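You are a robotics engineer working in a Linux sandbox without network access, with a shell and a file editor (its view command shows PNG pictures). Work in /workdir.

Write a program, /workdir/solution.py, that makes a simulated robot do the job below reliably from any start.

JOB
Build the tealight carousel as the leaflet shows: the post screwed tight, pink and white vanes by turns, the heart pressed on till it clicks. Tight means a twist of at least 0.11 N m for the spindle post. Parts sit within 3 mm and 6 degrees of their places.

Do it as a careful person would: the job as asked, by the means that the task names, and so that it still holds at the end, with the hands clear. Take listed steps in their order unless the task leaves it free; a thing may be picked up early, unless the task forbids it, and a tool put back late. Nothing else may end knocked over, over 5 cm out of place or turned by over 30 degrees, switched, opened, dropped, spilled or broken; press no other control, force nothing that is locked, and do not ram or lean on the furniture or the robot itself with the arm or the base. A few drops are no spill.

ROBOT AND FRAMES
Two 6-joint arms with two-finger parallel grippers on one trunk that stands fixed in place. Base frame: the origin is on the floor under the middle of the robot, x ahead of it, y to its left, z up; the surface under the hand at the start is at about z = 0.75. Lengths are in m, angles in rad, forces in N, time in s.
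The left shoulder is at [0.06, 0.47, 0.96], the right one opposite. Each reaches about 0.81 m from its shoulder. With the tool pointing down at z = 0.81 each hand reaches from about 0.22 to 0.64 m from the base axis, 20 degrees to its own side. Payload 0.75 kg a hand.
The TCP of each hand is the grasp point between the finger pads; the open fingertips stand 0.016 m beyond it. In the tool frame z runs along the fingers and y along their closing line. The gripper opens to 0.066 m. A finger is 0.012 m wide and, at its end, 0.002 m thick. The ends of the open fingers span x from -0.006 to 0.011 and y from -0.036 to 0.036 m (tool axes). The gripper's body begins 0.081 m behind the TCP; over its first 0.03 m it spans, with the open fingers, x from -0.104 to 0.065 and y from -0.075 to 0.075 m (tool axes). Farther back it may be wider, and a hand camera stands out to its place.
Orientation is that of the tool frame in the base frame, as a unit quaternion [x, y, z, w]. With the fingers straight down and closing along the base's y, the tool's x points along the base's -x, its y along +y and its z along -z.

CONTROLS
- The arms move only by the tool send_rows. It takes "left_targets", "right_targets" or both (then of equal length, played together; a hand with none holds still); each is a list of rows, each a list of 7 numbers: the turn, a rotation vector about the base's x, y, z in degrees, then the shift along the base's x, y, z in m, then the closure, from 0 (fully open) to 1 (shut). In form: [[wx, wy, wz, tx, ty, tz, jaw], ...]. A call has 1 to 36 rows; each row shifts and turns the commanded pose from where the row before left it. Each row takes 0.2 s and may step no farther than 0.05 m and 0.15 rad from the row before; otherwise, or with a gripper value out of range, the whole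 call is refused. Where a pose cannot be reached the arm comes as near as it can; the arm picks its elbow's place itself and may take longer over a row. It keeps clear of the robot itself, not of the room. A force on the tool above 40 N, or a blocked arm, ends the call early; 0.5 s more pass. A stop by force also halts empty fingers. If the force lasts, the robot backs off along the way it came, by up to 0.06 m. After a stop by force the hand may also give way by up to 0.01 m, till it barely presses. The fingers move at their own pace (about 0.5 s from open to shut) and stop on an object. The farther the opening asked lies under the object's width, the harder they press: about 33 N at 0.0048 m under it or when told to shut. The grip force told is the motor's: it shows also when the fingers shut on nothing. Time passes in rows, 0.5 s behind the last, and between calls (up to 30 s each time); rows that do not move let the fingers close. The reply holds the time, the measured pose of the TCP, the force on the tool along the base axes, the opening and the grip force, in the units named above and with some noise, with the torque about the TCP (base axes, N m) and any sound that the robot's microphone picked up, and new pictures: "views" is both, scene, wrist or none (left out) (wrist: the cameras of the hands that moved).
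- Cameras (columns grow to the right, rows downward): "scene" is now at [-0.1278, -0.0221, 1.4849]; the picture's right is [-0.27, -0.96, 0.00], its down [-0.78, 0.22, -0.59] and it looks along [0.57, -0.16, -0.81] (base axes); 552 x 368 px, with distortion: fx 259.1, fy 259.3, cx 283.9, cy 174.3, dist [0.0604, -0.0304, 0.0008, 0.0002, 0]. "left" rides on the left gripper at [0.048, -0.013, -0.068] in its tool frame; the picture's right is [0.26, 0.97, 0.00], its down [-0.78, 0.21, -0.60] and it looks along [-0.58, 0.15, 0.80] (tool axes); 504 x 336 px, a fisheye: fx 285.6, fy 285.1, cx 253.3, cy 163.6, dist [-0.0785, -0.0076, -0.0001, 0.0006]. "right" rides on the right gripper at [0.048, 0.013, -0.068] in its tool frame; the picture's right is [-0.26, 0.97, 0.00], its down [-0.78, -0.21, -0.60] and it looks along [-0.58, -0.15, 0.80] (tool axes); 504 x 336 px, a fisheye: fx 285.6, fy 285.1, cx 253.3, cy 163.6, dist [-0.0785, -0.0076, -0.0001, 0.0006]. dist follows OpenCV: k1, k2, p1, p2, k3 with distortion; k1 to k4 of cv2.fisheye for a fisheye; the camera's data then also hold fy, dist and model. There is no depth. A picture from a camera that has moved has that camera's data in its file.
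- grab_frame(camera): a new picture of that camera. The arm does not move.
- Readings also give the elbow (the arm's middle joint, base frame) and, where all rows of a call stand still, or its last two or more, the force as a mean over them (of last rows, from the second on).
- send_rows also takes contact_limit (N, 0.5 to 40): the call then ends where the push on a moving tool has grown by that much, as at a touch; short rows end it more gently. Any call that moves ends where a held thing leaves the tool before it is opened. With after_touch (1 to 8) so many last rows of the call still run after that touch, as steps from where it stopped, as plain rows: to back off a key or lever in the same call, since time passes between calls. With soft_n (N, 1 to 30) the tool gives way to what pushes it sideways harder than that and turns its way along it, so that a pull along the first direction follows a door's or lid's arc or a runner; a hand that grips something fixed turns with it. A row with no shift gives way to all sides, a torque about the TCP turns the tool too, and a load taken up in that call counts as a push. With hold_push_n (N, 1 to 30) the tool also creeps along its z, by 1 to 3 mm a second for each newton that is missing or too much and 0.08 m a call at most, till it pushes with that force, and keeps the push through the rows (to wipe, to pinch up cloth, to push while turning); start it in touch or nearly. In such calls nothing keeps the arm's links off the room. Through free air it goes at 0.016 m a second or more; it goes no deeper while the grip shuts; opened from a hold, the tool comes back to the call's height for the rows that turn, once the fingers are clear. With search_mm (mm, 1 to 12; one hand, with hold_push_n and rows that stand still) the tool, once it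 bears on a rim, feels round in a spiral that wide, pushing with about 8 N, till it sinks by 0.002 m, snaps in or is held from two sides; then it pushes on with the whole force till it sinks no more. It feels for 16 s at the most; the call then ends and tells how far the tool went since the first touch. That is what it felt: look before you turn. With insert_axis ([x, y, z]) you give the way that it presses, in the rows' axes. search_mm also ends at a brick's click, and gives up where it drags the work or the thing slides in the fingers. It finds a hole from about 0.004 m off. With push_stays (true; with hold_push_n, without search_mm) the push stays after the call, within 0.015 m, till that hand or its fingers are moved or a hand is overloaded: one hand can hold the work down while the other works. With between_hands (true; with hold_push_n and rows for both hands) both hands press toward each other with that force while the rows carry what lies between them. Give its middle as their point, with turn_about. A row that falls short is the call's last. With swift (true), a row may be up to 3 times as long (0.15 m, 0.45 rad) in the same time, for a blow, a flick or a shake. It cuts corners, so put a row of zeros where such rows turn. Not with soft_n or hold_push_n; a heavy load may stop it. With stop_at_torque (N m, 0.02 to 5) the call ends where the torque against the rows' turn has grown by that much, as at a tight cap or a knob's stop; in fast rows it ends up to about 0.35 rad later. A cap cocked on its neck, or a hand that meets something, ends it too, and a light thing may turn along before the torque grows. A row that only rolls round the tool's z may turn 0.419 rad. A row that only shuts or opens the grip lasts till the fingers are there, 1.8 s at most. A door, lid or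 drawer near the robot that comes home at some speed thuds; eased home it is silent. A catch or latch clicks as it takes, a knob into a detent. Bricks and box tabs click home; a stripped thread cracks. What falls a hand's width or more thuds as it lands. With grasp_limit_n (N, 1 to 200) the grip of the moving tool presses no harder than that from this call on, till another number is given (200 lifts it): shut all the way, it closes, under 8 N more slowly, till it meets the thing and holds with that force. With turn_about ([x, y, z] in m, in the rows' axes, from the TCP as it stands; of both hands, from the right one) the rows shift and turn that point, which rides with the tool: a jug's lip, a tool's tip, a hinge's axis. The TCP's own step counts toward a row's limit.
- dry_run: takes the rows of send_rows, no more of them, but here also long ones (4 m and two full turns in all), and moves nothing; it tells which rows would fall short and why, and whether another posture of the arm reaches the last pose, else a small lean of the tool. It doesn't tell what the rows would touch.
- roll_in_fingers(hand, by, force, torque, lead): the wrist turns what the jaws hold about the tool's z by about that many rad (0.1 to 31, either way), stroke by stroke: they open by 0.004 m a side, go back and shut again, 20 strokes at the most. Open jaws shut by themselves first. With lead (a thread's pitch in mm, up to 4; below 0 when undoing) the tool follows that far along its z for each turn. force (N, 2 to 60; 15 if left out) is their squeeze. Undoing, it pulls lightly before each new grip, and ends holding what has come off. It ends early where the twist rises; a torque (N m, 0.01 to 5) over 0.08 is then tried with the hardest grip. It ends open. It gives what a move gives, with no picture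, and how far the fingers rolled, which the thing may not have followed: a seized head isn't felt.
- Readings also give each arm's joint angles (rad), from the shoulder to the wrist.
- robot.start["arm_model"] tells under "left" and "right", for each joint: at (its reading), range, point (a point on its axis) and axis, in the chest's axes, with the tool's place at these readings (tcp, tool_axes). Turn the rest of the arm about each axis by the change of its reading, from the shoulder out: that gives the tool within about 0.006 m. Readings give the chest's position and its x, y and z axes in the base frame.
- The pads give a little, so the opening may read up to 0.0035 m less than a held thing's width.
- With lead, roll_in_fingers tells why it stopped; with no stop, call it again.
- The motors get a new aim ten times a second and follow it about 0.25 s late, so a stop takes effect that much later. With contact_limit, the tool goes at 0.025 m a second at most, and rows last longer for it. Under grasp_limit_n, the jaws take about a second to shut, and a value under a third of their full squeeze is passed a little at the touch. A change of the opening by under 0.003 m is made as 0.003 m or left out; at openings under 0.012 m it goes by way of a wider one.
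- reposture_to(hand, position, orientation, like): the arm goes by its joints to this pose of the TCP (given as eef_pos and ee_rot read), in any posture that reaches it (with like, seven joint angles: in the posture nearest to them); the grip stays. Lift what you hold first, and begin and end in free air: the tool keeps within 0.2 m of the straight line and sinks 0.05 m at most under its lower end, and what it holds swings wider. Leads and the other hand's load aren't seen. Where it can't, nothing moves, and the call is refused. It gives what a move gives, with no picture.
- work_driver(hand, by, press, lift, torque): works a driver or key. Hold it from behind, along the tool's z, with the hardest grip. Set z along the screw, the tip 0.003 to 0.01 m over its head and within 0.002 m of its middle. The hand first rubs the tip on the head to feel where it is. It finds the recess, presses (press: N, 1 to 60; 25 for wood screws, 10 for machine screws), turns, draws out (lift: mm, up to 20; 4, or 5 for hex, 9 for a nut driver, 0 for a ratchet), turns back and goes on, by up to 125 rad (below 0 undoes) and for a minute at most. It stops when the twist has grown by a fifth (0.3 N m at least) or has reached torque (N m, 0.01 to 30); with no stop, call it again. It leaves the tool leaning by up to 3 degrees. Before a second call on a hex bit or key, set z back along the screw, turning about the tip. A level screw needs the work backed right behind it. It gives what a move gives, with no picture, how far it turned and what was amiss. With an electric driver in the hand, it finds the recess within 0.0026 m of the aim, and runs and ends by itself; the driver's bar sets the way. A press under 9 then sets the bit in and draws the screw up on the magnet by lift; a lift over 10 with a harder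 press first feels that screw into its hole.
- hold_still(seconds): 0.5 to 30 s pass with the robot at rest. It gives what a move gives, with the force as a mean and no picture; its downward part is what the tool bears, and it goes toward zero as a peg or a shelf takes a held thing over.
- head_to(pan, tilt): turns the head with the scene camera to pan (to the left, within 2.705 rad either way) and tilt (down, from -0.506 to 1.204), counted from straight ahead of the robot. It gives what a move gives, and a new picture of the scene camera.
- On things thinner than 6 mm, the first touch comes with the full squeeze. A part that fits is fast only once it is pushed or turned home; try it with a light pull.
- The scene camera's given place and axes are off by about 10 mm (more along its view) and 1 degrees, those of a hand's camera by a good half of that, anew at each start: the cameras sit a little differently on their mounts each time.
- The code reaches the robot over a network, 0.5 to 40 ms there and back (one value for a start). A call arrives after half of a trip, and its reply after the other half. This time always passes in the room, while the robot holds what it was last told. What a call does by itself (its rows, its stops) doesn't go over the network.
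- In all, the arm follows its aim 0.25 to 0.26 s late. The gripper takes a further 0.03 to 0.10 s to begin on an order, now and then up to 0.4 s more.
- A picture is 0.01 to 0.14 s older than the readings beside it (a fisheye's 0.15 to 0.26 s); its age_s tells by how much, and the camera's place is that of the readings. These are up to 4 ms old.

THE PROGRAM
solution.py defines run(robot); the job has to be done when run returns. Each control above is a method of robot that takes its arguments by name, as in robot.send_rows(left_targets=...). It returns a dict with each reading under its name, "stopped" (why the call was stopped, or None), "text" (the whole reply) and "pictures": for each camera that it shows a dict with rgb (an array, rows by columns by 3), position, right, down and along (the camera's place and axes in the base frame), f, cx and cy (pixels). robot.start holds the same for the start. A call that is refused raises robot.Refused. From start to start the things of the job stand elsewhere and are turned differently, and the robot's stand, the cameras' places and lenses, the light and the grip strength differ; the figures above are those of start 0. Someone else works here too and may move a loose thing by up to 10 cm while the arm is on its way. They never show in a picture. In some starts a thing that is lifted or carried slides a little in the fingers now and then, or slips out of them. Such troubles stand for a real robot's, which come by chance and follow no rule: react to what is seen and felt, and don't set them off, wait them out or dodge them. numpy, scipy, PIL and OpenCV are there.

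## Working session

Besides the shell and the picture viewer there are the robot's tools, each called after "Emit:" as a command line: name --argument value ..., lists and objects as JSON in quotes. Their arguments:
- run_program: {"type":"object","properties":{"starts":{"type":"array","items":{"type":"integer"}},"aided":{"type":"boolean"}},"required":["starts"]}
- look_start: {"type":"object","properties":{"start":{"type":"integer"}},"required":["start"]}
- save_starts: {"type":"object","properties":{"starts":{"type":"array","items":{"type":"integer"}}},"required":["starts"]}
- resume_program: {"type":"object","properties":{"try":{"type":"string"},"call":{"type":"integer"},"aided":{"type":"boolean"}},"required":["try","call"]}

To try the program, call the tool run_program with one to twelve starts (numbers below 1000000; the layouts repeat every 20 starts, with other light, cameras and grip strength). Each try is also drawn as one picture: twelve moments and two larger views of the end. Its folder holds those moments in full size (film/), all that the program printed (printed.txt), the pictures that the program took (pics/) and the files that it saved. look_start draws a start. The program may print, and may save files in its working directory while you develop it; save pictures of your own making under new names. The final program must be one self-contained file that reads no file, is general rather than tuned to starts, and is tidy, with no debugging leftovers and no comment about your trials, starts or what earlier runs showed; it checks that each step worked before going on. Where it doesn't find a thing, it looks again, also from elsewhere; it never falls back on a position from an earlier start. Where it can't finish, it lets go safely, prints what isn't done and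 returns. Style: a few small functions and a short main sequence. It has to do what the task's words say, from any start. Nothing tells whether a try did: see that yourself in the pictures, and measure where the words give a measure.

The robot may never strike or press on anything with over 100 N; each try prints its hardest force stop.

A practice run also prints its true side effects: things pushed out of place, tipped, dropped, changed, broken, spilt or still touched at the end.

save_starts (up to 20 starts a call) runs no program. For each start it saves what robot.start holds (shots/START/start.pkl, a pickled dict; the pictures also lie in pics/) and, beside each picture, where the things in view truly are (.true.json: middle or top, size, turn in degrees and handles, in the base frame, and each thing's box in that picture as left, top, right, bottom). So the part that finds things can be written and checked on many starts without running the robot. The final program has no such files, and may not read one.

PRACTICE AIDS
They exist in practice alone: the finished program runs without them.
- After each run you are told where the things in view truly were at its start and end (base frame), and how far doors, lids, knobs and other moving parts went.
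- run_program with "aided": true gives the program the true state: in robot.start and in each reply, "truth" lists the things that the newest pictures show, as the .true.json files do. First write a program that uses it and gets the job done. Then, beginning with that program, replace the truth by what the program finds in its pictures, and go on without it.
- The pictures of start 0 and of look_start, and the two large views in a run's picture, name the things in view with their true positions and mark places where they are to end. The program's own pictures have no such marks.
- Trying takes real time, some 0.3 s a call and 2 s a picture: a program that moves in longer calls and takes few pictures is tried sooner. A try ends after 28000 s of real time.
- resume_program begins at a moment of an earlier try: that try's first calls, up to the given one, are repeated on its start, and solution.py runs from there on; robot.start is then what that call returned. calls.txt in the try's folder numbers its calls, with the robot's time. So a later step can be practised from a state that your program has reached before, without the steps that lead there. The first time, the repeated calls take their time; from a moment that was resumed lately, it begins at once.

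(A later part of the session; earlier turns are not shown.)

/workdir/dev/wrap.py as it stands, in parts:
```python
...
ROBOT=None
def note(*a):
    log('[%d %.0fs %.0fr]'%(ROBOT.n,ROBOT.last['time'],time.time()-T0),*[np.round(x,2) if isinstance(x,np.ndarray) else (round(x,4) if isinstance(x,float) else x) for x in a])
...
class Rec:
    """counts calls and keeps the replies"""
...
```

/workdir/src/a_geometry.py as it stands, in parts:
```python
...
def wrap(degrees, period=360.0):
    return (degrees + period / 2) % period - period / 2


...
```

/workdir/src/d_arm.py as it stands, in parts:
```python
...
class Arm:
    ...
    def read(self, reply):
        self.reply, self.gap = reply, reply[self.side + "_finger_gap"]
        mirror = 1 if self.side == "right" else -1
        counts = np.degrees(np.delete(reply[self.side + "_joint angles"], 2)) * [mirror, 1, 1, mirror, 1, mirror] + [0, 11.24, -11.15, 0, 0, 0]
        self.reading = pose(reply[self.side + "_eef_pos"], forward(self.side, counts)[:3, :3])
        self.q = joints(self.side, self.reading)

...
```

```bash
cd /workdir && cat src/e_parts.py src/f_cell.py
```

```text
# ---------------------------------------------------------------- finding the parts

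Grasp = namedtuple("Grasp", "tool width fits")
Kind = namedtuple("Kind", "name shape colour count sure force grasps rests leans yaws rolls", defaults=[(0,)])


def pinches(point, width, frames, leans, fits=True, rolls=(0,)):
    """Grasps with the fingertips at a point (mm) of the part. Those that fit serve to set it into its place."""
    return [Grasp(pose(np.multiply(point, MM)) @ frame @ aim(0, lean, roll) @ pose(-TIP), width * MM, fits)
            for frame in frames for lean in leans for roll in rolls]


def about(start, step):
    return [turn("z", yaw) for yaw in range(start, 360, step)]


def lying(roll, pitch=0):
    return turn("y", pitch) @ turn("x", roll)


LEVEL = [np.eye(4)]
EITHER_WAY = (0, 180)
VANE_GRASPS = (pinches((3, 0, 4.5), 9.6, LEVEL, (-44, -36, -28, -20), True, EITHER_WAY)
               + pinches((3, 0, 4.5), 9.6, LEVEL, (0, 15, 30), False, EITHER_WAY)
               + pinches((17, 0, 4.5), 9.6, LEVEL, (-30, -15, 0, 15), False, EITHER_WAY)
               + pinches((17, 0, 8.1), 9.6, [lying(180)], (-15, 0, 15), False, EITHER_WAY)
               + pinches((16, 1.5, 6.3), 12.6, [lying(90)], (-30, -15, 0, 15, 30), False, EITHER_WAY)
               + pinches((24, 1.5, 6.3), 12.6, [lying(90)], (-30, -15, 0, 15, 30), False, EITHER_WAY)
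               + pinches((58, -5.3, 3.6), 1.8, [lying(118)], (-25, 0, 25), False, EITHER_WAY)
               + pinches((16, -1.5, 6.3), 12.6, [lying(-90)], (-15, 0, 15), False, EITHER_WAY))
HEART_GRASPS = [grasp for sign in (1, -1) for grasp in (
    pinches((0, 1.5 * sign, 8.5), 15.8, [turn("z", 90 * sign)], (36, 44, 52), True, EITHER_WAY)
    + pinches((0, 1.5 * sign, 8.5), 15.8, [turn("z", 90 * sign)], (70, 85, 100, 115, 130, 142), False, EITHER_WAY)
    + pinches((0, 1.5 * sign, 21), 42.4, [lying(94 * sign)], (-48, -35, -20, 20, 35, 48), False, EITHER_WAY))]
KINDS = {kind.name: kind for kind in (
    Kind("plinth", PLINTH, "grey", 1, 0.62, 0, [], [], LEVEL, range(0, 90, 15)),
    Kind("post", POST, "gold", 1, 0.62, 200, pinches((0, 0, 82), 24.2, about(0, 15), (32, 38, 45)), LEVEL, LEVEL, [0]),
    Kind("hub", HUB, "brown", 1, 0.62, 200, pinches((0, 0, 7), 57.2, about(30, 60), (15, 25, 32, 40, 48)), LEVEL, LEVEL, range(0, 60, 15)),
    Kind("heart", HEART, "red", 1, 0.62, 200, HEART_GRASPS, [lying(94), lying(-94)], [lying(94)], range(0, 360, 20)),
    *[Kind(colour + " vane", VANES[colour], colour, 3, 0.75, 200, VANE_GRASPS, [lying(-38, 11), lying(-74, -6), lying(31), lying(133)],
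           [lying(roll) for roll in range(-165, 180, 30)], range(0, 360, 15), (0, 12, -12, -25)) for colour in VANES],
    Kind("tealight", TEALIGHT, "wax", 4, 0.82, 14, pinches((0, 0, 10.5), 38, about(0, 20), (0, 12, 24, 34)), LEVEL, LEVEL, [0]))}


def grounded(shape, at):
    """The pose raised or lowered till the shape just touches the board."""
    return shift(z=-place(at, shape.corners)[:, 2].min()) @ at


def seeds(views, kind, count):
    """The small spots on and round the board that have the part's colour in most pictures."""
    grid = np.mgrid[-260:221:4, -480:481:4].transpose(1, 2, 0) * MM
    merit, found = np.zeros(grid.shape[:2]), []
    for height in (60 * MM,) if kind.name == "post" else (3 * MM, 14 * MM, 26 * MM):
        evidence = np.array([view.evidence(kind.colour, np.dstack([grid, np.full(grid.shape[:2], height)])) for view in views])
        agreement = cv2.GaussianBlur(evidence.sum(0) / (np.abs(evidence).sum(0) + 1), (0, 0), 1.0)
        merit = np.maximum(merit, np.minimum(cv2.morphologyEx(agreement, cv2.MORPH_TOPHAT, np.ones((14, 14))), agreement + 0.7))
    merit[(grid[..., 0] > 0.19) | (np.linalg.norm(grid, axis=2) < 92 * MM) & (kind.colour in ("white", "wax", "gold"))] = 0
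    while len(found) < count and merit.max() > 0.3:
        peak = np.argmax(merit)
        blobs = cv2.connectedComponents((merit > 0.55 * merit.max()).astype(np.uint8))[1]
        away = np.linalg.norm(grid - grid.reshape(-1, 2)[peak], axis=2)
        found.append(grid[(blobs == blobs.flat[peak]) & (away < 1.6 * kind.shape.radius)].mean(0))
        merit[np.minimum(away, np.linalg.norm(grid - found[-1], axis=2)) < 25 * MM] = 0
    return found


def weigh(views, kind, guess):
    """The fit from this guess and its merit."""
    found = fit(views, kind.shape, guess, spread(4, 10), (10, 7, 5, 3, 2), [(BOARD, np.eye(4))])
    sunk = ramp(-clearance(kind.shape, found.pose, ROOM, np.eye(4), 0), 0, 4 * MM)
    return (1 - 0.7 * sunk) * found.support ** 3 * coverage(views, kind.shape, found.pose[None])[0] / max(len(views), 1), kind, found


def examine(views, kind, spot):
    """The poses in which a part of this kind best explains what the pictures show round a spot."""
    views = [view for view in views if view.shows(np.array([[*spot, 0.015]]))[0]]
    views = sorted(views, key=lambda view: np.linalg.norm(view.pose[:2, 3] - spot))[:5]
    middle = np.concatenate([spots for colour, spots, _ in kind.shape.skin if colour == kind.colour]).mean(0)
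    poses = [turn("z", yaw) @ lean for lean in kind.leans for yaw in kind.yaws]
    poses = np.array([shift(*spot - place(at, middle)[:2]) @ grounded(kind.shape, at) for at in poses])
    scores, options = coverage(views, kind.shape, poses), []
    for attempt in range(8):
        if views and np.isfinite(scores.max()) and (attempt < 2 or 0.22 < max(option[2].support for option in options) < 0.8):
            guess = poses[np.argmax(scores)]
            scores[np.einsum("ijk,jk->i", poses[:, :3, :3], guess[:3, :3]) > 2.2] = -np.inf
            at = search(lambda trials: coverage(views, kind.shape, trials @ pose(-middle)), guess @ pose(middle), spread(7, 12), 6, 80)
            options.append(weigh(views, kind, at @ pose(-middle)))
            if "vane" in kind.name and options[-1][2].support > 0.45:
                options.append(weigh(views, kind, options[-1][2].pose @ shift(z=12.8 * MM) @ turn("x", 180)))
    return options


class Part:
    """A thing of the kit. Its pose is kept relative to what carries it: a hand, another part or (None) the board."""

    def __init__(self, kind, at):
        self.kind, self.shape, self.at = kind, kind.shape, at
        self.on, self.grasp, self.fitted = None, None, False

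    @property
    def pose(self):
        return self.on.pose @ self.at if self.on else self.at

    @property
    def middle(self):
        return place(self.pose, self.shape.middle)

    @property
    def held(self):
        return isinstance(self.on, Arm)

    def put(self, at, on=None):
        self.at, self.on = inverse(on.pose) @ at if on else at, on


def find_parts(views, known):
    """The parts that the pictures show and that the known ones still lack: the clear ones at once, then the best of the rest."""
    def lacking(kind):
        return kind.count - sum(part.kind is kind for part in parts)

    def admit(options, slack):
        for merit, kind, found in sorted(options, key=lambda option: -option[0]):
            new = Part(kind, found.pose)
            if merit > 0 and found.support > kind.sure - slack and lacking(kind) and all(np.linalg.norm(new.middle - p.middle) > 0.024 for p in parts):
                new.found = merit, found  # dev
                parts.append(new)

    parts, unclear = list(known), []
    for kind in filter(lacking, KINDS.values()):
        for spot in seeds(views, kind, 20):
            taken = [np.linalg.norm(place(p.pose, p.shape.points)[:, :2] - spot, axis=1).min() < 0.012 for p in parts if p.kind is kind]
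            if lacking(kind) and not any(taken):
                options = examine(views, kind, spot)
                admit(options, 0.0)
                unclear += options
    admit(unclear, 0.12)
    return parts[len(known):]


# ---------------------------------------------------------------- the work cell (frame: the board's top under the plinth's middle)

def strain(q):
    """How awkward a posture is; infinite where the arm cannot work in it."""
    _, lean, elbow, twist, pitch, roll = np.moveaxis(q, -1, 0)
    works = (lean < 78) & (elbow > 25) & (elbow < 150) & (np.abs(twist) < 125) & (pitch > 13) & (pitch < 120) & (np.abs(roll) < 162)
    return np.where(works, 3 * ramp(-elbow, -50, -25) ** 2 + 3 * ramp(-pitch, -30, -13) ** 2 + (twist / 90) ** 2 + (roll / 160) ** 4, np.inf)


def viewpoint(target, rotation, distance):
    """The tool pose from which the hand's camera sees the target just beyond the fingertips."""
    return pose(target) @ rotation @ shift(*-(np.array([0.048, 0, -0.068]) + distance * unit(np.array([-0.42, 0, 0.9]))))


def find_board(view, guess, doubt):
    """The pose near guess that puts the teal board and the gap of its plinth where the picture has them."""
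    grid = np.mgrid[-232:193:14, -420:421:14].reshape(2, -1).T
    radius = np.linalg.norm(grid, axis=1)
    spots = np.c_[grid, 12.0 * (radius < 84)] * MM
    weights = np.where((np.abs(grid - [-20, 0]) < [170, 380]).all(1) & (radius > 84), 1.0, -1.0) * np.where(np.abs(radius - 84) < 30, 3, 1)
    return search(lambda poses: view.evidence("teal", place(poses, spots)) @ weights, guess, doubt, 8, 300)


class Cell:
    """The two arms and what is known of the things on the board."""

    def __init__(self, robot):
        self.robot, self.plinth, self.parts = robot, Part(KINDS["plinth"], np.eye(4)), []
        self.mishaps, self.last_hold = Counter(), None
        picture = robot.head_to(pan=0.0, tilt=0.9)["pictures"]["scene"]
        view = View(picture, camera_of(picture))
        self.board = board = find_board(view, shift(0.5, 0, 0.759), spread((70, 100, 0.1), (0.01, 0.01, 8)))
        self.arms = {side: Arm(robot, side, board) for side in SHOULDERS}

    def other(self, arm):
        return self.arms["left" if arm.side == "right" else "right"]

    def loose(self, *names):
        return [part for part in self.parts if part.kind.name in names and not part.fitted]

    def fitted(self, *names):
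        return [part for part in self.parts if part.kind.name in names and part.fitted]

    def room_for(self, shape, at, enough, ignoring=()):
        things = [(FIXTURES, np.eye(4))] + [(p.shape, p.pose) for p in self.parts if p not in ignoring and not p.held]
        for thing in things:
            enough = clearance(shape, at, *thing, enough)
        return enough

    def bulk(self, arm, tool):
        """The forearm, the hand and its load at a tool pose."""
        return arm.limbs(tool, arm.gap) + [(p.shape, tool @ p.at) for p in self.parts if p.on is arm]

    def leeway(self, arm, tool, enough):
        """How far the hand and its load keep from everything at a tool pose; the other hand counts as wider than it is."""
        other = self.other(arm)
        for load in self.bulk(arm, tool):
            enough = self.room_for(*load, enough)
            for thing in self.bulk(other, other.pose):
                enough = clearance(*load, *thing, enough + 0.025) - 0.025
        return enough

    def travel(self, arm, goal):
        """Takes the hand to a pose in free air: straight through the joint angles or by way of higher places."""
        def above(tool, height):
            inward = unit((arm.shoulder - tool[:3, 3]) * [1, 1, 0])
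            options = [arm.calibration.joints(pose(height * UP + k * inward) @ tool) for k in (0, 0.02, 0.05, 0.1)]
            return next((q for q in options if q[2] > 25), options[-1])

        def passable(path, margin):
            return all(self.leeway(arm, arm.calibration.tool(q), margin + MM) >= margin for start, end in zip(path, path[1:])
                       for q in np.linspace(start, end, int(np.abs(end - start).max() / 2.5) + 2)[1:])

        ends = min(self.leeway(arm, tool, 0.02) for tool in (arm.pose, goal))
        heights = sorted(itertools.product((0, 0.04, 0.09, 0.16), repeat=2), key=sum)
        for margin, (first, last) in itertools.product((ends - 3 * MM, min(ends - 3 * MM, 6 * MM)), heights):
            path = [arm.q] + [above(tool, h) for tool, h in ((arm.pose, first), (goal, last)) if h] + [arm.calibration.joints(goal)]
            if passable(path, margin):
                return arm.swing(path[1:])
        raise Trouble("the %s arm finds no free way" % arm.side)

    def park(self, arm):
        sign = np.sign(arm.shoulder[1])
        aside = pose(arm.shoulder * [1, 1, 0] + [0.26, -0.02 * sign, 0.25]) @ aim(-5 * sign, 0)
        if np.linalg.norm(difference(aside, arm.pose)[:3]) > 0.03:
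            self.travel(arm, aside)

    def look(self, *arms):
        """Takes a picture with each of these hands and tunes their calibration by it."""
        reply = self.robot.send_rows(views="wrist", **{arm.side + "_targets": [[0.0] * 6 + [arm.jaw]] for arm in arms})
        for arm in self.arms.values():
            arm.read(reply)
        return [self.register(arm, reply["pictures"][arm.side]) for arm in arms]

    def register(self, arm, picture):
        view, known = View(picture, np.eye(4)), arm.calibration
        if known.pictures < 6 and arm.gap > 0.06:
            known.learn(view, arm.shape, known.lens, (5, 3, 2) if known.pictures else (30, 20, 12, 8, 5, 3, 2))

        def camera(state):
            return known.tool(arm.q, state) @ known.lens(state)

        view.pose = camera(known.state)
        view.screens = [(a.shape, a.pose) for a in self.arms.values()] + [(p.shape, p.pose) for p in self.parts]
        if not known.pictures:
            doubt = known.doubt
            known.learn(view, KIT, camera, (12, 8, 5, 3, 2), find_board(view, np.eye(4), 3 * known.expected(camera)[1]))
            known.doubt = doubt
        found = known.learn(view, BOARD if self.parts else KIT, camera, (16, 12, 8, 5, 3, 2) if known.pictures < 4 else (5, 3, 2))
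        view.found = found  # dev
        view.screens = [(a.shape, a.pose) for a in self.arms.values()]
        known.pictures += found.support > 0.3
        return view

    def survey(self, variety):
        """Pictures of the whole board, beginning with the plinth from several sides. With variety they are taken from other places."""
        views = []
        for arm in self.arms.values():
            self.park(self.other(arm))
            arm.grip(OPEN)
            sign, towards = np.sign(arm.shoulder[1]), heading(-arm.shoulder)
            stations = [(0, 0, towards, 18, 0, 0.27), (0, 0, towards, 25, 60, 0.25), (0, 0, towards + 25 * sign, 20, -60, 0.25),
                        (-140, 90, towards / 2, -8, 0, 0.27), (-130, 280, 0, -10, 0, 0.27), (-30, 340, -50 * sign, -15, 0, 0.27),
                        (40, 310, 0, -5, 0, 0.27), (-10, 180, towards, -5, 0, 0.27), (70, 110, towards, 12, 0, 0.28)]
            for x, y, azimuth, tilt, roll, distance in stations + variety * RANDOM.normal(0, [45, 45, 20, 6, 20, 0], (len(stations), 6)):
                options = [viewpoint([x * MM, sign * y * MM, 0], aim(azimuth, tilt + more, roll), distance + farther)
                           for farther in (0, 0.04, 0.08) for more in (0, 6, 12, 20)]
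                for tool in options:
                    if strain(arm.calibration.joints(tool)) < 3 and self.leeway(arm, tool, 0.021) > 0.02:
                        self.travel(arm, tool)
                        views += self.look(arm)
                        break
        return views
```

```bash
cd /workdir && cat src/g_plan.py src/h_skills.py
```

```text
# ---------------------------------------------------------------- choosing grasps

Carry = namedtuple("Carry", "arm grasp gap roll to final")
VANE_NAMES = ("pink vane", "white vane")
LAST_PARTS = (*VANE_NAMES, "heart")


def rolled(degrees):
    """A vane turns like this about its bar when fingers shut on it askew, or let it go short of its rest."""
    return shift(z=6.3 * MM) @ turn("x", degrees) @ shift(z=-6.3 * MM)


def on_plinth(cell, part):
    return np.linalg.norm((part.middle - cell.plinth.middle)[:2]) < 84 * MM and part.middle[2] > 18 * MM


def resting_places(cell, part):
    """Poses on free spots of the board in which the part could be put down for a new grasp."""
    shape = part.shape
    things = np.concatenate([BOARD.points[BOARD.points[:, 2] > MM]] + [place(p.pose, p.shape.points) for p in cell.parts if p is not part])
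    spots = [spot for spot in itertools.product(np.arange(-0.13, 0.111, 0.04), np.arange(-0.32, 0.321, 0.04))
             if np.linalg.norm(spot - cell.plinth.pose[:2, 3]) > 0.15 and np.linalg.norm(things[:, :2] - spot, axis=1).min() > shape.radius + 0.006]
    poses = [grounded(shape, yaw @ rest @ pose(-shape.middle)) for rest in part.kind.rests for yaw in about(0, 20)]
    return [shift(*spot) @ at for spot in spots for at in poses]


def hold_costs(poses, arm, grasp, gap, floor):
    """How awkward the grasp is with the part in each of the poses."""
    tools, costs = poses @ grasp.tool, np.full(len(poses), np.inf)
    fair = np.flatnonzero(tools[:, 2, 2] < -0.45)
    fair = fair[(tools[fair, 2, :3] @ hand_shape(round(gap / MM)).corners.T).min(1) + tools[fair, 2, 3] > floor[fair]]
    costs[fair] = strain(arm.calibration.rough_joints(tools[fair]))
    return costs


def graspable(cell, part, at, arm, grasp, gap, margin, rotor=False):
    """Whether the open hand can come in and out with the part lying at a pose; if asked, also past the finished rotor."""
    limbs = (limb for back in (0, 0.012, 0.03, 0.05) for limb in arm.limbs(at @ grasp.tool @ shift(z=-back), gap))
    return all(cell.room_for(*limb, 2 * margin, [part]) >= margin
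               and not (rotor and clearance(*limb, CAROUSEL, cell.plinth.pose, 2 * margin) < margin) for limb in limbs)


def plan(cell, part, goals, fitting=True):
    """The first carry on the easiest way to one of the goals, where need be by putting the part down and grasping it anew."""
    rotor = fitting and part.kind.name in LAST_PARTS and not on_plinth(cell, part)
    holds, rolls, places = list(itertools.product(cell.arms.values(), part.kind.grasps)), part.kind.rolls, resting_places(cell, part)
    for stops, spare, margin in (([], 11 * MM, 4 * MM), (places, 11 * MM, 4 * MM), (places, 7 * MM, MM)):
        poses = np.array([part.pose, *goals, *stops])
        final = np.isin(np.arange(len(poses)), np.arange(len(goals)) + 1)
        gaps = [min(grasp.width + spare, OPEN) for _, grasp in holds]
        floor = np.where(np.arange(len(poses)), margin - 1.8 * MM, -9 * MM)
        costs = np.dstack([np.transpose([hold_costs(poses @ rolled(roll), *hold, gap, floor) for hold, gap in zip(holds, gaps)])
                           + (roll / 14) ** 2 for roll in rolls])
        costs += np.array([[2 * cell.mishaps[arm, id(grasp)]] for arm, grasp in holds])
        costs[final, :, 1:] = np.inf
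        costs[np.ix_(final, [fitting and not grasp.fits for _, grasp in holds])] = np.inf
        best, checked = costs.min(2), set()
        while route := [(p, h, costs[p, h].argmin()) for p, h in easiest(best, final)]:
            for p, h, r in route:
                if (p, h, r) not in checked and not (final[p] and fitting):
                    checked.add((p, h, r))
                    if not graspable(cell, part, poses[p] @ rolled(rolls[r]), *holds[h], gaps[h], margin, rotor):
                        costs[p, h, r] = np.inf
                        best[p, h] = costs[p, h].min()
                        break
            else:
                (_, h, first), (p, _, second) = route[:2]
                return Carry(*holds[h], gaps[h], rolled(rolls[first]), poses[p] @ rolled(rolls[second]), final[p])
    return None


def easiest(costs, final, carries=4):
    """The cheapest chain of (pose, hold) pairs that leads from the first pose to a final one."""
    ahead = [np.where(final, 0.0, np.inf)]
    for _ in range(carries):
        ahead.append(np.minimum(ahead[0], (costs + (costs + ahead[-1][:, None]).min(0)).min(1) + 4))
    p, route = 0, []
    while np.isfinite(ahead.pop()[p]) and not final[p]:
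        totals = costs[p] + costs + ahead[-1][:, None]
        to, h = np.unravel_index(np.argmin(totals), totals.shape)
        route += [(p, h), (to, h)]
        p = to
    return route


# ---------------------------------------------------------------- picking up and putting down

IN_HAND = spread(0.7, 0.8), spread(2.5, 5)
SLACK = {"plinth": spread((2, 2, 0.1), (0.05, 0.05, 2)), "post": spread(1.5, (0.3, 0.3, 0.1)), "hub": spread((1, 1, 0.5), (1.5, 1.5, 6))}
FROM_ABOVE = -20, -5, 10, 25


def sight(cell, views, part, *doubts):
    """Corrects the part's pose by these pictures, with the first doubt that will do. Returns whether they show it there."""
    screens = [(BOARD, np.eye(4))] + [(p.shape, p.pose) for p in cell.parts if p is not part]
    on_board = not part.on and not on_plinth(cell, part) or part is cell.plinth
    shape = WAX if part.shape is TEALIGHT and not on_board else part.shape
    fits = [fit(views, shape, part.pose, doubt, (12, 8, 5, 3, 2) if doubt[0, 0] > 2 * MM ** 2 else (5, 3, 2), screens) for doubt in doubts]
    found = next(found for found in fits if found.support >= max(other.support for other in fits) - 0.1)
    show(cell, views, part, found, shape)  # dev
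    seen = found.support > (max(part.kind.sure - 0.3, 0.4) if on_board else 0.28) and found.count > 20
    if seen:
        part.put(found.pose, part.on)
    return seen


def insist(cell, views, part, *doubts):
    if not sight(cell, views, part, *doubts):
        raise Trouble("the %s is not where it should be" % part.kind.name)


def watch(cell, arm, spot, across, distances=(0.16, 0.19, 0.23), tilts=(10, 22, 34, 46), elsewhere=False):
    """Takes this hand's camera to a place from which it sees the spot at a good angle to another line of sight."""
    tools = np.array([viewpoint(spot, aim(azimuth, tilt, roll), distance)
                      for azimuth in range(0, 360, 15) for tilt in tilts for roll in (-30, 0, 30) for distance in distances])
    eyes = (tools @ arm.calibration.lens())[:, :3, 3]
    angles = arm.calibration.rough_joints(tools)
    costs = (0.3 * strain(angles) + 3 * (unit(eyes - spot) @ unit(across)) ** 2 + 15 * np.linalg.norm(eyes - spot, axis=1)
             + np.abs(angles - arm.q).max(1) / 150 + 10 * elsewhere * (unit(eyes - spot) @ unit(arm.eye - spot) > 0.93))
    screens = cell.bulk(cell.other(arm), cell.other(arm).pose)[:1] + [(p.shape, p.pose) for p in cell.fitted(*VANE_NAMES)]
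    around = spot + 6 * MM * np.array([[1, 0, 0.3], [-1, 0, 0.3], [0, 1, 0.3], [0, -1, 0.3]])
    for k in np.argsort(costs)[:np.isfinite(costs).sum()]:
        hidden = np.any([shape.hides(place(inverse(at), around), place(inverse(at), eyes[k]), 0) for shape, at in screens], 0)
        if hidden.sum() < 2 and cell.leeway(arm, tools[k], 0.016) > 0.015:
            return cell.travel(arm, tools[k])
    raise Trouble("the %s hand finds no place to look from" % arm.side)


def pick(cell, part, carry):
    """Looks at the part from close by, grasps it and lifts it."""
    arm, hold = carry.arm, carry.roll @ carry.grasp.tool
    cell.last_hold = arm, id(carry.grasp)
    cell.park(cell.other(arm))
    arm.grip(OPEN)
    watch(cell, arm, part.middle, (part.pose @ hold)[:3, :3] @ [-0.42, 0, 0.9], tilts=FROM_ABOVE)
    views = cell.look(arm)
    insist(cell, views, part, spread(3, 6))
    arm.grip(max(carry.gap, 0.04))
    cell.travel(arm, part.pose @ hold @ shift(z=-0.05))
    views += cell.look(arm)
    insist(cell, views[1:], part, spread(1, 2))
    insist(cell, views, part, spread(1.5, 4))
    tool = part.pose @ hold
    arm.grip(carry.gap)
    arm.line(tool @ shift(z=-0.012))
    arm.trim(tool @ shift(z=-0.012), TIP, (1.5, 3))
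    arm.line(tool)
    arm.trim(tool, TIP, (1.2, 1.0), 3)
    arm.grip(0, part.kind.force)
    note("gripped", part.kind.name, arm.side, arm.gap, carry.grasp.width, arm.reply[arm.side + "_gripper_force"], difference(arm.pose, tool) * 1000)  # dev
    if not -min(4 * MM, 0.7 * carry.grasp.width) < arm.gap - carry.grasp.width < 2.5 * MM:
        raise Trouble("the fingers missed the %s" % part.kind.name)
    part.at = nudged(np.eye(4), difference(inverse(arm.pose) @ tool, np.eye(4)) * [1, 0, 1, 0, 1, 0]) @ inverse(carry.grasp.tool)
    part.on, part.grasp = arm, carry.grasp
    arm.line(shift(z=0.05) @ arm.pose, free=False)
    insist(cell, cell.look(arm), part, *IN_HAND)


def back_off(arm):
    arm.grip(arm.gap + 10 * MM)
    arm.line(arm.pose @ shift(z=-0.045), free=False)


def let_go(part, on=None):
    arm = part.on
    part.put(part.pose, on)
    back_off(arm)


def lay_down(cell, part, at):
    """Puts the held part on the board and finds out how it has come to rest."""
    arm = part.on
    cell.travel(arm, shift(z=0.04) @ at @ inverse(part.at))
    sight(cell, cell.look(arm), part, *IN_HAND)
    tool = at @ inverse(part.at)
    if not np.isfinite(strain(arm.calibration.joints(tool))):
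        tool = at @ part.grasp.tool
    tool[2, 3] -= min(place(tool, hand_shape(round(arm.gap / MM) + 10).corners)[:, 2].min(), 0)
    arm.line(shift(z=0.005) @ tool)
    arm.trim(shift(z=MM) @ tool, TIP, (4, 0.8), 4)
    note("  laying", difference(part.pose, at) * 1000, np.array(arm.reply[arm.side + "_ft_force"]))  # dev
    let_go(part)
    arm.grip(OPEN)
    views = cell.look(arm)
    watch(cell, arm, part.middle, arm.eye - part.middle, tilts=FROM_ABOVE)
    views += cell.look(arm)
    found = max([weigh(views, part.kind, part.pose)] + examine(views, part.kind, part.middle[:2]), key=lambda option: option[0])[2]
    show(cell, views, part, found, part.shape)  # dev
    part.put(found.pose)
    checkpoint(cell, "laid")  # dev


def way_out(cell, part):
    """The carry that takes a part towards a free spot well off the plinth."""
    spots = [at for at in resting_places(cell, part) if abs(place(at, part.shape.middle)[1] - cell.plinth.middle[1]) > 0.19
             and np.linalg.norm(place(at, part.shape.middle) - part.middle) > 0.1]
    return plan(cell, part, spots, fitting=False)


def free_up(cell, part):
    """Moves the part aside or, where no hand gets at it, the neighbour that is in the way. Returns whether it could."""
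    for other in sorted(cell.loose(*list(KINDS)[1:]), key=lambda other: np.linalg.norm(other.middle - part.middle))[:4]:
        thinned = copy.copy(cell)
        thinned.parts = [p for p in cell.parts if p is part or p is not other]
        if way_out(thinned, part) and (carry := way_out(cell, other)):
            note("clear away", other.kind.name, carry.arm.side, other.pose[:3, 3] * 1000, carry.to[:3, 3] * 1000)  # dev
            pick(cell, other, carry)
            lay_down(cell, other, carry.to)
            return True
    return False


def prepare(cell, name, goals):
    """A loose part of this name and the carry that takes it to a goal, once it has been put down and grasped anew as often as that needs."""
    parts = [part for part in cell.loose(name) if on_plinth(cell, part)] or cell.loose(name)
    if not parts:
        raise Trouble("a %s is missing" % name)
    for _ in range(8):
        part, carry = next(((part, carry) for part in parts if (carry := plan(cell, part, goals))), (parts[0], None))
        if not carry:
            if free_up(cell, part):
                continue
            break
        note("plan", part.kind.name, carry.arm.side, carry.final, [g is carry.grasp for g in part.kind.grasps].index(True), "gap", carry.gap, "roll %d" % heading(carry.roll[1:, 1]), part.pose[:3, 3] * 1000, "%d" % heading(part.pose[2, [2, 1]]), carry.to[:3, 3] * 1000, "%d" % heading(carry.to[2, [2, 1]]))  # dev
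        if carry.final:
            return part, carry
        pick(cell, part, carry)
        lay_down(cell, part, carry.to)
        parts = [part]
    raise Trouble("no grasp takes a %s to its place" % name)


# ---------------------------------------------------------------- fitting a part onto another

def measure(cell, arm, part, base, goal):
    """How far the part at this hand is from a pose on the base, by the pictures of both hands."""
    for last in (False, False, True):
        views = cell.look(*cell.arms.values())
        if sight(cell, views, base, SLACK[base.kind.name]):
            screens = [(p.shape, p.pose) for p in cell.parts if p is not base]
            for view in views:
                view.pose = base.pose @ inverse(fit([view], base.shape, base.pose, spread(0.5, 0.1), (3, 2), screens).pose) @ view.pose
            if sight(cell, views, part, *IN_HAND):
                note("  miss", difference(part.pose, base.pose @ goal) * [1000, 1000, 1000, 57.3, 57.3, 57.3])  # dev
                return difference(part.pose, base.pose @ goal)
        if not last:
            watch(cell, cell.other(arm), part.pose[:3, 3], arm.eye - part.pose[:3, 3], elsewhere=True)
    raise Trouble("the %s or the %s is not where it should be" % (part.kind.name, base.kind.name))


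def align(cell, part, base, goal, within):
    """Brings the held part to within so many mm of a pose on the base."""
    arm = part.on
    for _ in range(5):
        miss = measure(cell, arm, part, base, goal)
        tool, askew = base.pose @ goal @ inverse(part.at), np.linalg.norm(miss[3:]) > np.radians(2)
        if strain(arm.calibration.joints(tool)) > 6 or cell.room_for(arm.shape, tool, MM, [part]) < -2 * MM:
            raise Trouble("the %s has shifted too far in the fingers" % part.kind.name)
        if askew:
            arm.line(tool)
        if arm.trim(tool, part.at[:3, 3], (within, 1.2), 10) and np.linalg.norm(miss[:2]) < 1.5 * MM and not askew:
            return


def seated(miss):
    return np.linalg.norm(miss[:2]) < 2.5 * MM and miss[2] < 1.6 * MM and np.linalg.norm(miss[3:5]) < np.radians(6)


def hover(cell, part, base, goal, depth):
    """Takes the held part over its place on the base, which is so deep, and has the other hand watch."""
    arm, wanted = part.on, base.pose @ goal
    cell.travel(arm, shift(z=depth + 0.03) @ wanted @ inverse(part.at))
    arm.line(shift(z=depth + 0.007) @ wanted @ inverse(part.at))
    mouth = wanted[:3, 3] + depth * UP * ("vane" not in part.kind.name)
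    watch(cell, cell.other(arm), mouth, arm.eye - mouth)


def lower(part, goal, tries):
    """Lets the held part down, too softly to harm what it meets. Returns whether it got as low as the goal."""
    for _ in range(tries):
        part.on.slide(goal[:3, 3] - part.pose[:3, 3] - MM * UP, part.at[:3, 3], free=False)
        note("    lower", (part.pose - goal)[:3, 3] * 1000, np.array(part.on.reply[part.on.side + "_ft_force"]))  # dev
        if part.pose[2, 3] < goal[2, 3] + 0.5 * MM:
            return True
    return False


def insert(cell, part, base, goal, depth):
    """Lowers the held part into its place. Where it has missed once, it feels for the way in."""
    arm = part.on
    hover(cell, part, base, goal, depth)
    for attempt in range(6):
        align(cell, part, base, shift(z=depth + 2.2 * MM) @ goal, 0.5)
        checkpoint(cell, "aligned")  # dev
        if lower(part, base.pose @ shift(z=depth - 2.5 * MM) @ goal, 3):
            lower(part, base.pose @ goal, 3)
        elif attempt:
            arm.feel(part.at[:3, 3])
        miss = measure(cell, arm, part, base, goal)
        if seated(miss):
            return
        arm.line(shift(z=depth + 0.008 - miss[2]) @ arm.pose, free=False)
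    raise Trouble("the %s does not go in" % part.kind.name)


def leave(cell, part, base, goal):
    """Lets the part go and checks that it stays in its place."""
    arm = part.on
    let_go(part, base)
    part.at = goal
    part.fitted = seated(measure(cell, arm, part, base, goal))
    if not part.fitted:
        raise Trouble("the %s does not sit in its place" % part.kind.name)
    note("DONE", part.kind.name, part.at[:3, 3] * 1000, truth(cell, part.kind.name), truth(cell, "plinth"))  # dev
    checkpoint(cell, part.kind.name)  # dev
```

```bash
cd /workdir && cat src/i_steps.py src/j_main.py dev/wrap.py dev/lib.py
```

```text
# ---------------------------------------------------------------- the leaflet's steps

POST_SET, POST_HOME = shift(z=28.8 * MM), shift(z=21.5 * MM)
HUB_HOME, HEART_SET = shift(z=97.7 * MM), shift(z=34 * MM)


def vacant(base, seats, parts):
    return [seat for seat in seats if all(np.linalg.norm((base.pose @ seat - part.pose)[:3, 3]) > 0.01 for part in parts)]


def fetch(cell, name, base, seats):
    """Picks up a part of this name so that it can go to one of the seats; returns the part and that seat."""
    part, carry = prepare(cell, name, [base.pose @ seat for seat in seats])
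    pick(cell, part, carry)
    return part, inverse(base.pose) @ carry.to


def seat_tealight(cell):
    rings = vacant(cell.plinth, RINGS, cell.fitted("tealight"))
    tealight, seat = fetch(cell, "tealight", cell.plinth, [ring @ yaw for ring in rings for yaw in about(0, 20)])
    hover(cell, tealight, cell.plinth, seat, 6.4 * MM)
    align(cell, tealight, cell.plinth, shift(z=8.5 * MM) @ seat, 0.45)
    leave(cell, tealight, cell.plinth, seat)


def stand_post(cell):
    post, seat = fetch(cell, "post", cell.plinth, [POST_SET @ yaw for yaw in about(0, 15)])
    insert(cell, post, cell.plinth, seat, 4.5 * MM)
    leave(cell, post, cell.plinth, seat)


def arc(arm, centre, hold, start, end):
    """The joint angles that take a hold round an upright axis."""
    azimuths = np.linspace(start, end, int(abs(end - start) / 6) + 2)[1:]
    return [arm.calibration.joints(pose(centre) @ turn("z", azimuth) @ hold) for azimuth in azimuths]


def window(arm, centre, hold):
    """The first and last azimuth at which the arm can keep a hold round an upright axis."""
    azimuths = heading(centre - arm.shoulder) + np.arange(-60, 61, 5)
    fair = azimuths[strain(arm.calibration.rough_joints(np.array([pose(centre) @ turn("z", a) @ hold for a in azimuths]))) < 3]
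    return (fair[0], fair[-1]) if len(fair) else (0, 0)


COLLAR = pinches((2, 0, 81), 24.2, LEVEL, [45])[0]


def stroke(cell, arm, post, start, end, force, look=False):
    """Goes back with open fingers, measures the post if asked to, grips its collar and turns it."""
    arm.grip(COLLAR.width + 12 * MM)
    views = cell.look(arm) if look else []
    arm.swing(arc(arm, post.pose[:3, 3], COLLAR.tool, heading(arm.pose[:3, 2]), start))
    if look:
        views += cell.look(arm)
        insist(cell, views, cell.plinth, SLACK["plinth"])
        insist(cell, views, post, SLACK["post"])
    centre = post.pose[:3, 3]
    arm.trim(pose(centre) @ turn("z", start) @ COLLAR.tool, TIP, (1.2, 2), 2)
    arm.grip(0, force)
    if abs(arm.gap - COLLAR.width) > 3 * MM or arm.reply[arm.side + "_gripper_force"] < 0.7 * force:
        raise Trouble("the fingers do not hold the post")
    note("  stroke", force, arm.reply[arm.side + "_gripper_force"], post.at[:3, 3] * 1000, arm.gap, truth(cell, "post"), truth(cell, "plinth"))  # dev
    arm.swing(arc(arm, centre, COLLAR.tool, start, end), free=False, rest=False)


def screw_post(cell):
    """Runs the post down with a light grip till it sinks no more, then tightens it with a grip that slips at about 0.2 N m."""
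    post = cell.fitted("post")[0]
    arm = max(cell.arms.values(), key=lambda arm: np.ptp(window(arm, post.pose[:3, 3], COLLAR.tool)))
    end, start = window(arm, post.pose[:3, 3], COLLAR.tool)
    middle, height = (start + end) / 2, np.inf
    cell.park(cell.other(arm))
    arm.grip(COLLAR.width + 12 * MM)
    tool = pose(post.pose[:3, 3]) @ turn("z", middle) @ COLLAR.tool
    cell.travel(arm, tool @ shift(z=-0.04))
    arm.line(tool)
    for _ in range(10):
        stroke(cell, arm, post, start, end, 7, look=True)
        if height - 0.5 * MM < post.at[2, 3] < POST_HOME[2, 3] + MM:
            break
        height = post.at[2, 3]
        for _ in range(int(380 / (start - end))):
            stroke(cell, arm, post, start, end, 7)
    else:
        raise Trouble("the post does not screw down")
    for _ in range(2):
        stroke(cell, arm, post, middle + 20, middle - 20, 18)
    back_off(arm)
    note("SCREWED", truth(cell, "post"), truth(cell, "plinth"))  # dev
    checkpoint(cell, "screwed")  # dev


def set_hub(cell):
    post = cell.fitted("post")[0]
    hub, seat = fetch(cell, "hub", post, [HUB_HOME @ yaw for yaw in about(0, 10)])
    insert(cell, hub, post, seat, 39.5 * MM)
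    leave(cell, hub, post, seat)


PUSHER = pose([-0.07, 0, 0.008]) @ aim(0, 45) @ pose(-TIP)


def spin(cell, hub, degrees):
    """Turns the rotor by up to so many degrees, by pushing one of its vanes with the shut fingertips."""
    way, centre, options = np.sign(degrees), hub.pose[:3, 3], []
    for arm, vane in itertools.product(cell.arms.values(), cell.fitted(*VANE_NAMES)):
        first, last = window(arm, centre, PUSHER)
        start = wrap(heading(-vane.pose[:3, 0]) - 30 * way)
        if first - 5 <= start <= last + 5:
            options.append((min(abs(degrees) + 10, way * ((last if way > 0 else first) - start)), arm, start))
    reach, arm, start = max(options, key=lambda option: option[0], default=(0, None, 0))
    if reach < 15:
        raise Trouble("no vane is in reach to turn the rotor by")
    cell.park(cell.other(arm))
    arm.grip(0)
    tool, end = pose(centre) @ turn("z", start) @ PUSHER, start + way * reach
    cell.travel(arm, tool @ shift(z=-0.055))
    arm.line(tool)
    arm.swing([q for q in arc(arm, centre, PUSHER, start, end) for _ in range(2)] + arc(arm, centre, PUSHER, end, end - 10 * way))
    hub.put(pose(centre) @ turn("z", way * (reach - 10)) @ pose(-centre) @ hub.pose, hub.on)
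    arm.line(arm.pose @ shift(z=-0.055))
    arm.grip(OPEN)
    note("spun", arm.side, degrees, start, reach, heading(hub.pose[:3, 0]))  # dev
    watch(cell, arm, hub.middle, [1, 0, 0], distances=(0.2, 0.24))
    find_rotor(cell, cell.look(arm), hub)
    note("spun to", heading(hub.pose[:3, 0]), truth(cell, "hub"))  # dev
    checkpoint(cell, "spun")  # dev


def find_rotor(cell, views, hub):
    """Finds out how the rotor stands, by its vanes first and then by the hub."""
    yaws = np.array([turn("z", yaw) for yaw in sorted(range(-51, 52, 3), key=abs)])
    scores = sum(coverage(views, part.shape, hub.pose @ yaws @ part.at) for part in cell.parts if part.on is hub)
    hub.at = hub.at @ yaws[np.argmax(scores)]
    insist(cell, views, hub, SLACK["hub"])


def fit_vane(cell, name):
    """Pink vanes go into every other hole. The rotor is turned till such a hole is on the side of the hand."""
    hub, vanes = cell.fitted("hub")[0], cell.fitted(*VANE_NAMES)
    holes = vacant(hub, SOCKETS, vanes)
    if vanes and name == "pink vane":
        holes = [hole for hole in holes if abs(angle(hole[:3, 0], vanes[0].at[:3, 0]) - 120) < 30]
    vane, carry = prepare(cell, name, [hub.pose @ yaw @ SOCKETS[0] for yaw in about(0, 10)])
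    if vane.on:
        holes = [min(holes, key=lambda hole: np.linalg.norm((hole - vane.at)[:3, 3]))]
    for _ in range(6):
        turns = [wrap(heading(carry.to[:3, 0]) - heading((hub.pose @ hole)[:3, 0])) for hole in holes]
        hole = holes[np.argmin(np.abs(turns))]
        if not vanes or strain(carry.arm.calibration.joints(hub.pose @ hole @ carry.grasp.tool)) < 2:
            break
        spin(cell, hub, min(turns, key=abs))
    pick(cell, vane, carry)
    insert(cell, vane, hub, hole, 13 * MM)
    leave(cell, vane, hub, hole)


def heart_seats(cell, centre):
    return [pose(centre) @ pose(rotation=cell.plinth.pose[:3, :3]) @ HEART_SET @ yaw for yaw in about(90, 180)]


def press_heart(cell):
    hub = cell.fitted("hub")[0]
    heart, seat = fetch(cell, "heart", hub, inverse(hub.pose) @ heart_seats(cell, hub.pose[:3, 3]))
    insert(cell, heart, hub, seat, 5.5 * MM)
    checkpoint(cell, "heart set")  # dev
    arm, q = heart.on, heart.on.q
    for newtons in (2, 5, 9, 13, 17, 21, 25, 29):
        arm.press(q, heart.at[:3, 3], newtons)
        note("  press", newtons, (inverse(hub.pose) @ heart.pose)[:3, 3] * 1000, arm.reply[arm.side + "_mean force"], said(arm), [k for k in arm.reply if "left" not in k and "right" not in k])  # dev
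        if "click" in arm.reply["text"]:
            break
        q = arm.q
    measure(cell, arm, heart, hub, seat)
    note("  heart", truth(cell, "heart"), truth(cell, "hub"), truth(cell, "post"), truth(cell, "plinth"))  # dev
    arm.swing([arm.q], free=False)
    let_go(heart, hub)
    measure(cell, arm, heart, hub, seat)
    note("  heart", truth(cell, "heart"), truth(cell, "hub"), truth(cell, "post"), truth(cell, "plinth"))  # dev


def make_room(cell):
    """Moves aside the vanes and the heart where the growing carousel would keep the hands from them."""
    centre = cell.plinth.pose @ POST_HOME @ HUB_HOME
    for part in cell.loose(*LAST_PARTS):
        goals = heart_seats(cell, centre[:3, 3]) if part.kind.name == "heart" else [centre @ yaw @ SOCKETS[0] for yaw in about(0, 10)]
        for _ in range(3):
            if plan(cell, part, goals) or not free_up(cell, part):
                break


# ---------------------------------------------------------------- starting afresh after trouble

def put_aside(cell, part):
    """Puts the held part on the board as it is held."""
    arm, grasp = part.on, part.grasp
    poses = np.array([at @ rolled(roll) for roll in part.kind.rolls for at in resting_places(cell, part)])
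    gap = min(grasp.width + 11 * MM, OPEN)
    costs = hold_costs(poses, arm, grasp, gap, np.full(len(poses), 2 * MM)) + np.arange(len(poses)) / len(poses)
    for k in np.argsort(costs)[:np.isfinite(costs).sum()]:
        if graspable(cell, part, poses[k], arm, grasp, gap, 3 * MM, rotor=True):
            return lay_down(cell, part, poses[k])
    raise Trouble("there is no room to put the %s down" % part.kind.name)


def free_hands(cell):
    """Puts down what a hand still holds and takes the hands into free air."""
    for part in [part for part in cell.parts if part.held]:
        arm = part.on
        arm.grip(0, part.kind.force)
        if arm.gap < 0.3 * part.grasp.width:
            cell.parts.remove(part)
        else:
            arm.line(shift(z=0.05) @ arm.pose, free=False)
            sight(cell, cell.look(arm), part, *IN_HAND, spread(5, 15))
            put_aside(cell, part)
    for arm in cell.arms.values():
        if cell.leeway(arm, arm.pose, 0.013) < 0.012:
            back_off(arm)


def find_plinth(cell, views):
    plinth = cell.plinth
    if not sight(cell, views, plinth, SLACK["plinth"]):
        rough = search(lambda poses: coverage(views, PLINTH, poses), plinth.pose, spread((50, 50, 0.1), 0.01), 6, 120)
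        fits = [fit(views, PLINTH, rough @ turn("z", yaw), spread((6, 6, 0.1), (0.05, 0.05, 8)), (16, 12, 8, 5, 3, 2)) for yaw in range(-45, 45, 15)]
        plinth.put(max(fits, key=lambda found: found.support).pose)
        insist(cell, views, plinth, SLACK["plinth"])


def take_stock(cell):
    """Finds out anew where everything is. What is not found is looked for again from other places."""
    first, views = not cell.parts, []
    for round_ in range(3):
        fresh = cell.survey(variety=round_ > 0 or not first)
        views += fresh
        if round_ == 0:
            cell.parts = cell.parts or [cell.plinth]
            find_plinth(cell, views)
            for hub in cell.fitted("hub"):
                find_rotor(cell, views, hub)
            cell.parts = [cell.plinth] + [part for part in cell.parts[1:] if part.fitted or on_plinth(cell, part) and sight(cell, views, part, spread(3, 6))]
        for view in fresh:
            view.screens += [(part.shape, part.pose) for part in cell.parts if part.fitted]
        cell.parts += find_parts(views, cell.parts)
        note("stock", round_, len(cell.parts), [(p.kind.name, np.round(p.middle[:2] * 1000).tolist(), round(p.found[1].support, 2)) for p in cell.parts if not p.fitted and hasattr(p, "found")])  # dev
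        if len(cell.parts) == sum(kind.count for kind in KINDS.values()):
            break
    checkpoint(cell, "stock")  # dev


# ---------------------------------------------------------------- the main sequence

STEPS = ([("a tealight in its ring", seat_tealight)] * 4
         + [("room round the plinth", make_room), ("the post on its stud", stand_post), ("the post screwed tight", screw_post),
            ("the hub on the spindle", set_hub)]
         + [("a " + name + " in the hub", partial(fit_vane, name=name)) for name in VANE_NAMES for _ in range(3)]
         + [("the heart pressed on", press_heart)])


def build(cell, steps):
    """Works through the steps. After any trouble it frees the hands, looks at everything anew and takes the step again."""
    for _ in range(16):
        try:
            free_hands(cell)
            take_stock(cell)
            while steps:
                note("STEP", steps[0][0])  # dev
                steps[0][1](cell)
                steps.pop(0)
            return
        except (Trouble, cell.robot.Refused) as trouble:
            print("Starting over with %s: %s" % (steps[0][0], trouble))
            note("TROUBLE", trouble, traceback.format_exc().replace("\n", " | ")[-900:])  # dev
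            checkpoint(cell, "trouble")  # dev
            cell.mishaps[cell.last_hold] += 1


def withdraw(cell):
    """Lets go of everything and takes the hands clear."""
    for action in (free_hands, *[lambda cell, arm=arm: (arm.grip(OPEN), cell.park(arm)) for arm in cell.arms.values()]):
        try:
            action(cell)
        except (Trouble, cell.robot.Refused) as trouble:
            print("While withdrawing:", trouble)


def run(robot):
    cell, steps = Cell(robot), list(STEPS)
    build(cell, steps)
    withdraw(cell)
    print("Not done: " + "; ".join(name for name, _ in steps) if steps else "The carousel is built.")
exec(open('/workdir/dev/lib.py').read())
T0=time.time()
def log(*a): print(*a,file=open('log.txt','a'))
ROBOT=None
def note(*a):
    log('[%d %.0fs %.0fr]'%(ROBOT.n,ROBOT.last['time'],time.time()-T0),*[np.round(x,2) if isinstance(x,np.ndarray) else (round(x,4) if isinstance(x,float) else x) for x in a])
NS=[0]
import traceback
def show(cell,views,part,found,shape):
    NS[0]+=1; os.makedirs('fits',exist_ok=True); d=difference(found.pose,part.pose)
    note('   fit %03d'%NS[0],part.kind.name,'sup %.2f n %d'%(found.support,found.count),d[:3]*1000,np.degrees(d[3:]).round(1),'sd',np.sqrt(np.diag(found.doubt))[:3]*1000)
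    scr=[(BOARD,np.eye(4))]+[(p.shape,p.pose) for p in cell.parts if p is not part]
    if views: pickle.dump(([(v.key,v.pose,[(round(s.gapmm),a) for s,a in v.screens if hasattr(s,'gapmm')]) for v in views],part.kind.name,part.pose,found.pose,[(p.kind.name,p.pose) for p in cell.parts if p is not part]),open('fits/%03d.pkl'%NS[0],'wb'))
    if views: cv2.imwrite('fits/%03d.jpg'%NS[0],np.hstack([draw(v,[(shape,found.pose)],3,(480,400),scr) for v in sorted(views,key=lambda v:np.linalg.norm(v.pose[:3,3]-part.middle)*(len(views)>4))[:4]]))
class Rec:
    """counts calls and keeps the replies"""
    def __init__(s,robot,n=0):
        global ROBOT; ROBOT=s
        s.r=robot; s.start=robot.start; s.Refused=robot.Refused; s.n=n; s.last=robot.start; s.truth={}
    def __getattr__(s,k):
        if k.startswith('__'): raise AttributeError(k)
        f=getattr(s.r,k)
        def g(*a,**kw):
            s.n+=1; r=f(*a,**kw)
            if 'time' in r: s.last=r
            if r.get('stopped'): note('STOPPED',r['stopped'])
            for key in r:
                if 'sound' in key and r[key]: note('SOUND',key,r[key])
            return r
        return g
def checkpoint(cell,name=''):
    A={h:({k:v for k,v in a.__dict__.items() if k not in('robot','calibration','reply')},a.calibration.__dict__) for h,a in cell.arms.items()}
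    P=[(p.kind.name,p.at,p.on and (p.on.side if p.held else cell.parts.index(p.on)),p.fitted,p.grasp) for p in cell.parts]
    P=[x[:4]+(x[4] and tuple(x[4]),) for x in P]
    pickle.dump((ROBOT.n,cell.board,A,P),open('ck_%d.pkl'%ROBOT.n,'wb')); note('CHECKPOINT',name)
def restore(robot,path):
    n,board,A,P=pickle.load(open(path,'rb')); cell=Cell.__new__(Cell); cell.robot=Rec(robot,n) if robot else None; cell.board=board; cell.arms={}
    for h,(a,c) in A.items():
        arm=cell.arms[h]=Arm.__new__(Arm); arm.__dict__.update(a); arm.robot=cell.robot; arm.reply=robot and robot.start
        if not hasattr(arm,'stray'): arm.stray=np.zeros(6); arm.unsure=np.pad(arm.unsure,((0,0),(0,1),(0,1)))
        arm.calibration=Calibration.__new__(Calibration); arm.calibration.__dict__.update(c)
    cell.parts=[]
    cell.parts=[Part(KINDS[x[0]],x[1]) for x in P]; cell.plinth=cell.parts[0]; cell.mishaps,cell.last_hold=Counter(),None
    for p,(k,at,h,f,g) in zip(cell.parts,P): p.on=cell.parts[h] if isinstance(h,int) else cell.arms.get(h); p.fitted=f; p.grasp=g and Grasp(*g)
    return cell
def truth(cell,name,reply=None):
    """true poses (board frame needs plinth centre) of things of that name in the last reply"""
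    return [(t['centre'],t['yaw'],t['tilt']) for t in (reply or ROBOT.last).get('truth',[]) if name in t['name']]
def named(cell,name): return [p for p in cell.parts if p.kind.name==name]
def said(arm): return [l for l in arm.reply['text'].split('\n') if not l.startswith(('left_','right_','left joints','right joints','chest','head','time'))]
_hs=hand_shape
def hand_shape(g): s=_hs(g); s.gapmm=g; return s
_vi=View.__init__
def _vi2(self,picture,*a): _vi(self,picture,*a); self.key=(np.round(picture['position'],4).tolist(),int(picture['rgb'].sum()))
View.__init__=_vi2
def load_fit(d,k):
    V,name,prior,found,others=pickle.load(open(d+'/fits/%03d.pkl'%k,'rb')); out=[]; J={f:json.load(open(f)) for f in glob.glob(d+'/pics/*t.json')}
    for key,at,hands in V:
        for f,j in J.items():
            if np.allclose(j['position'],key[0],atol=2e-4):
                rgb=cv2.imread(f[:-4]+'png')[...,::-1].copy()
                if int(rgb.sum())==key[1]: out.append(View(dict(j,rgb=rgb),at,[(hand_shape(g),a) for g,a in hands])); break
    return out,KINDS[name],prior,found,[(BOARD,np.eye(4))]+[(KINDS[n].shape,a) for n,a in others]
import glob,pickle,time,json,os
for _f in sorted(glob.glob('/workdir/src/*.py')): exec(compile(open(_f).read(),_f,'exec'))
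exec(open('/workdir/dev/plot.py').read())
np.set_printoptions(precision=3, suppress=True, linewidth=200)
def draw(view, items, scale=3, crop=None, screens=(), centre=None, flip=True, gamma=1.0):
    im = cv2.resize((255*(view.rgb/255)**gamma).astype(np.uint8)[..., ::-1], None, fx=scale, fy=scale, interpolation=cv2.INTER_CUBIC)
    allp=[]
    for k,(shape, at) in enumerate(items):
        seen = shape.outline((inverse(at) @ view.pose)[:3, 3]); P=place(at, shape.points[seen]); allp.append(view.project(P))
        px = view.project(P[view.shows(P,screens)]) if len(P) else []
        for p in (np.array(px) + 0.5) * scale - 0.5:
            cv2.circle(im, tuple(int(x) for x in (p * 16).round()), 14, [(0,255,0),(0,0,255),(255,0,0),(0,255,255)][k%4 if len(items)<5 else 0], -1, cv2.LINE_AA, 4)
    if crop:
        c=(allp[0].min(0)+allp[0].max(0))/2*scale if centre is None else view.project(np.array(centre))*scale
        im=cv2.getRectSubPix(im,crop,(float(c[0]),float(c[1])))
    return np.ascontiguousarray(im[::-1,::-1]) if flip and view.fisheye else im
def cam(p): return pose(p['position'],Rotation.from_matrix(np.c_[p['right'],p['down'],p['along']]).as_matrix())
def rd(r,h): return pose(r[h+'_eef_pos'],Rotation.from_quat(r[h+'_ee_rot']).as_matrix())
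```

```bash
cd /workdir && cat > dev/driver.py <<'EOF'
exec(open('/workdir/dev/wrap.py').read())
_run = run
def run(robot):
    n = int(os.getcwd().split('start')[-1])
    if n in SHORT:
        STEPS[:] = STEPS[4:8] + STEPS[-1:]
    _run(Rec(robot))
    note('END', [(t['name'], np.round(t['centre'], 4).tolist(), t['yaw'], t['tilt']) for t in ROBOT.last.get('truth', [])])
EOF
(echo "SHORT=(41,42)"; cat dev/driver.py) > solution.py; cat solution.py
```

```text
SHORT=(41,42)
exec(open('/workdir/dev/wrap.py').read())
_run = run
def run(robot):
    n = int(os.getcwd().split('start')[-1])
    if n in SHORT:
        STEPS[:] = STEPS[4:8] + STEPS[-1:]
    _run(Rec(robot))
    note('END', [(t['name'], np.round(t['centre'], 4).tolist(), t['yaw'], t['tilt']) for t in ROBOT.last.get('truth', [])])
```

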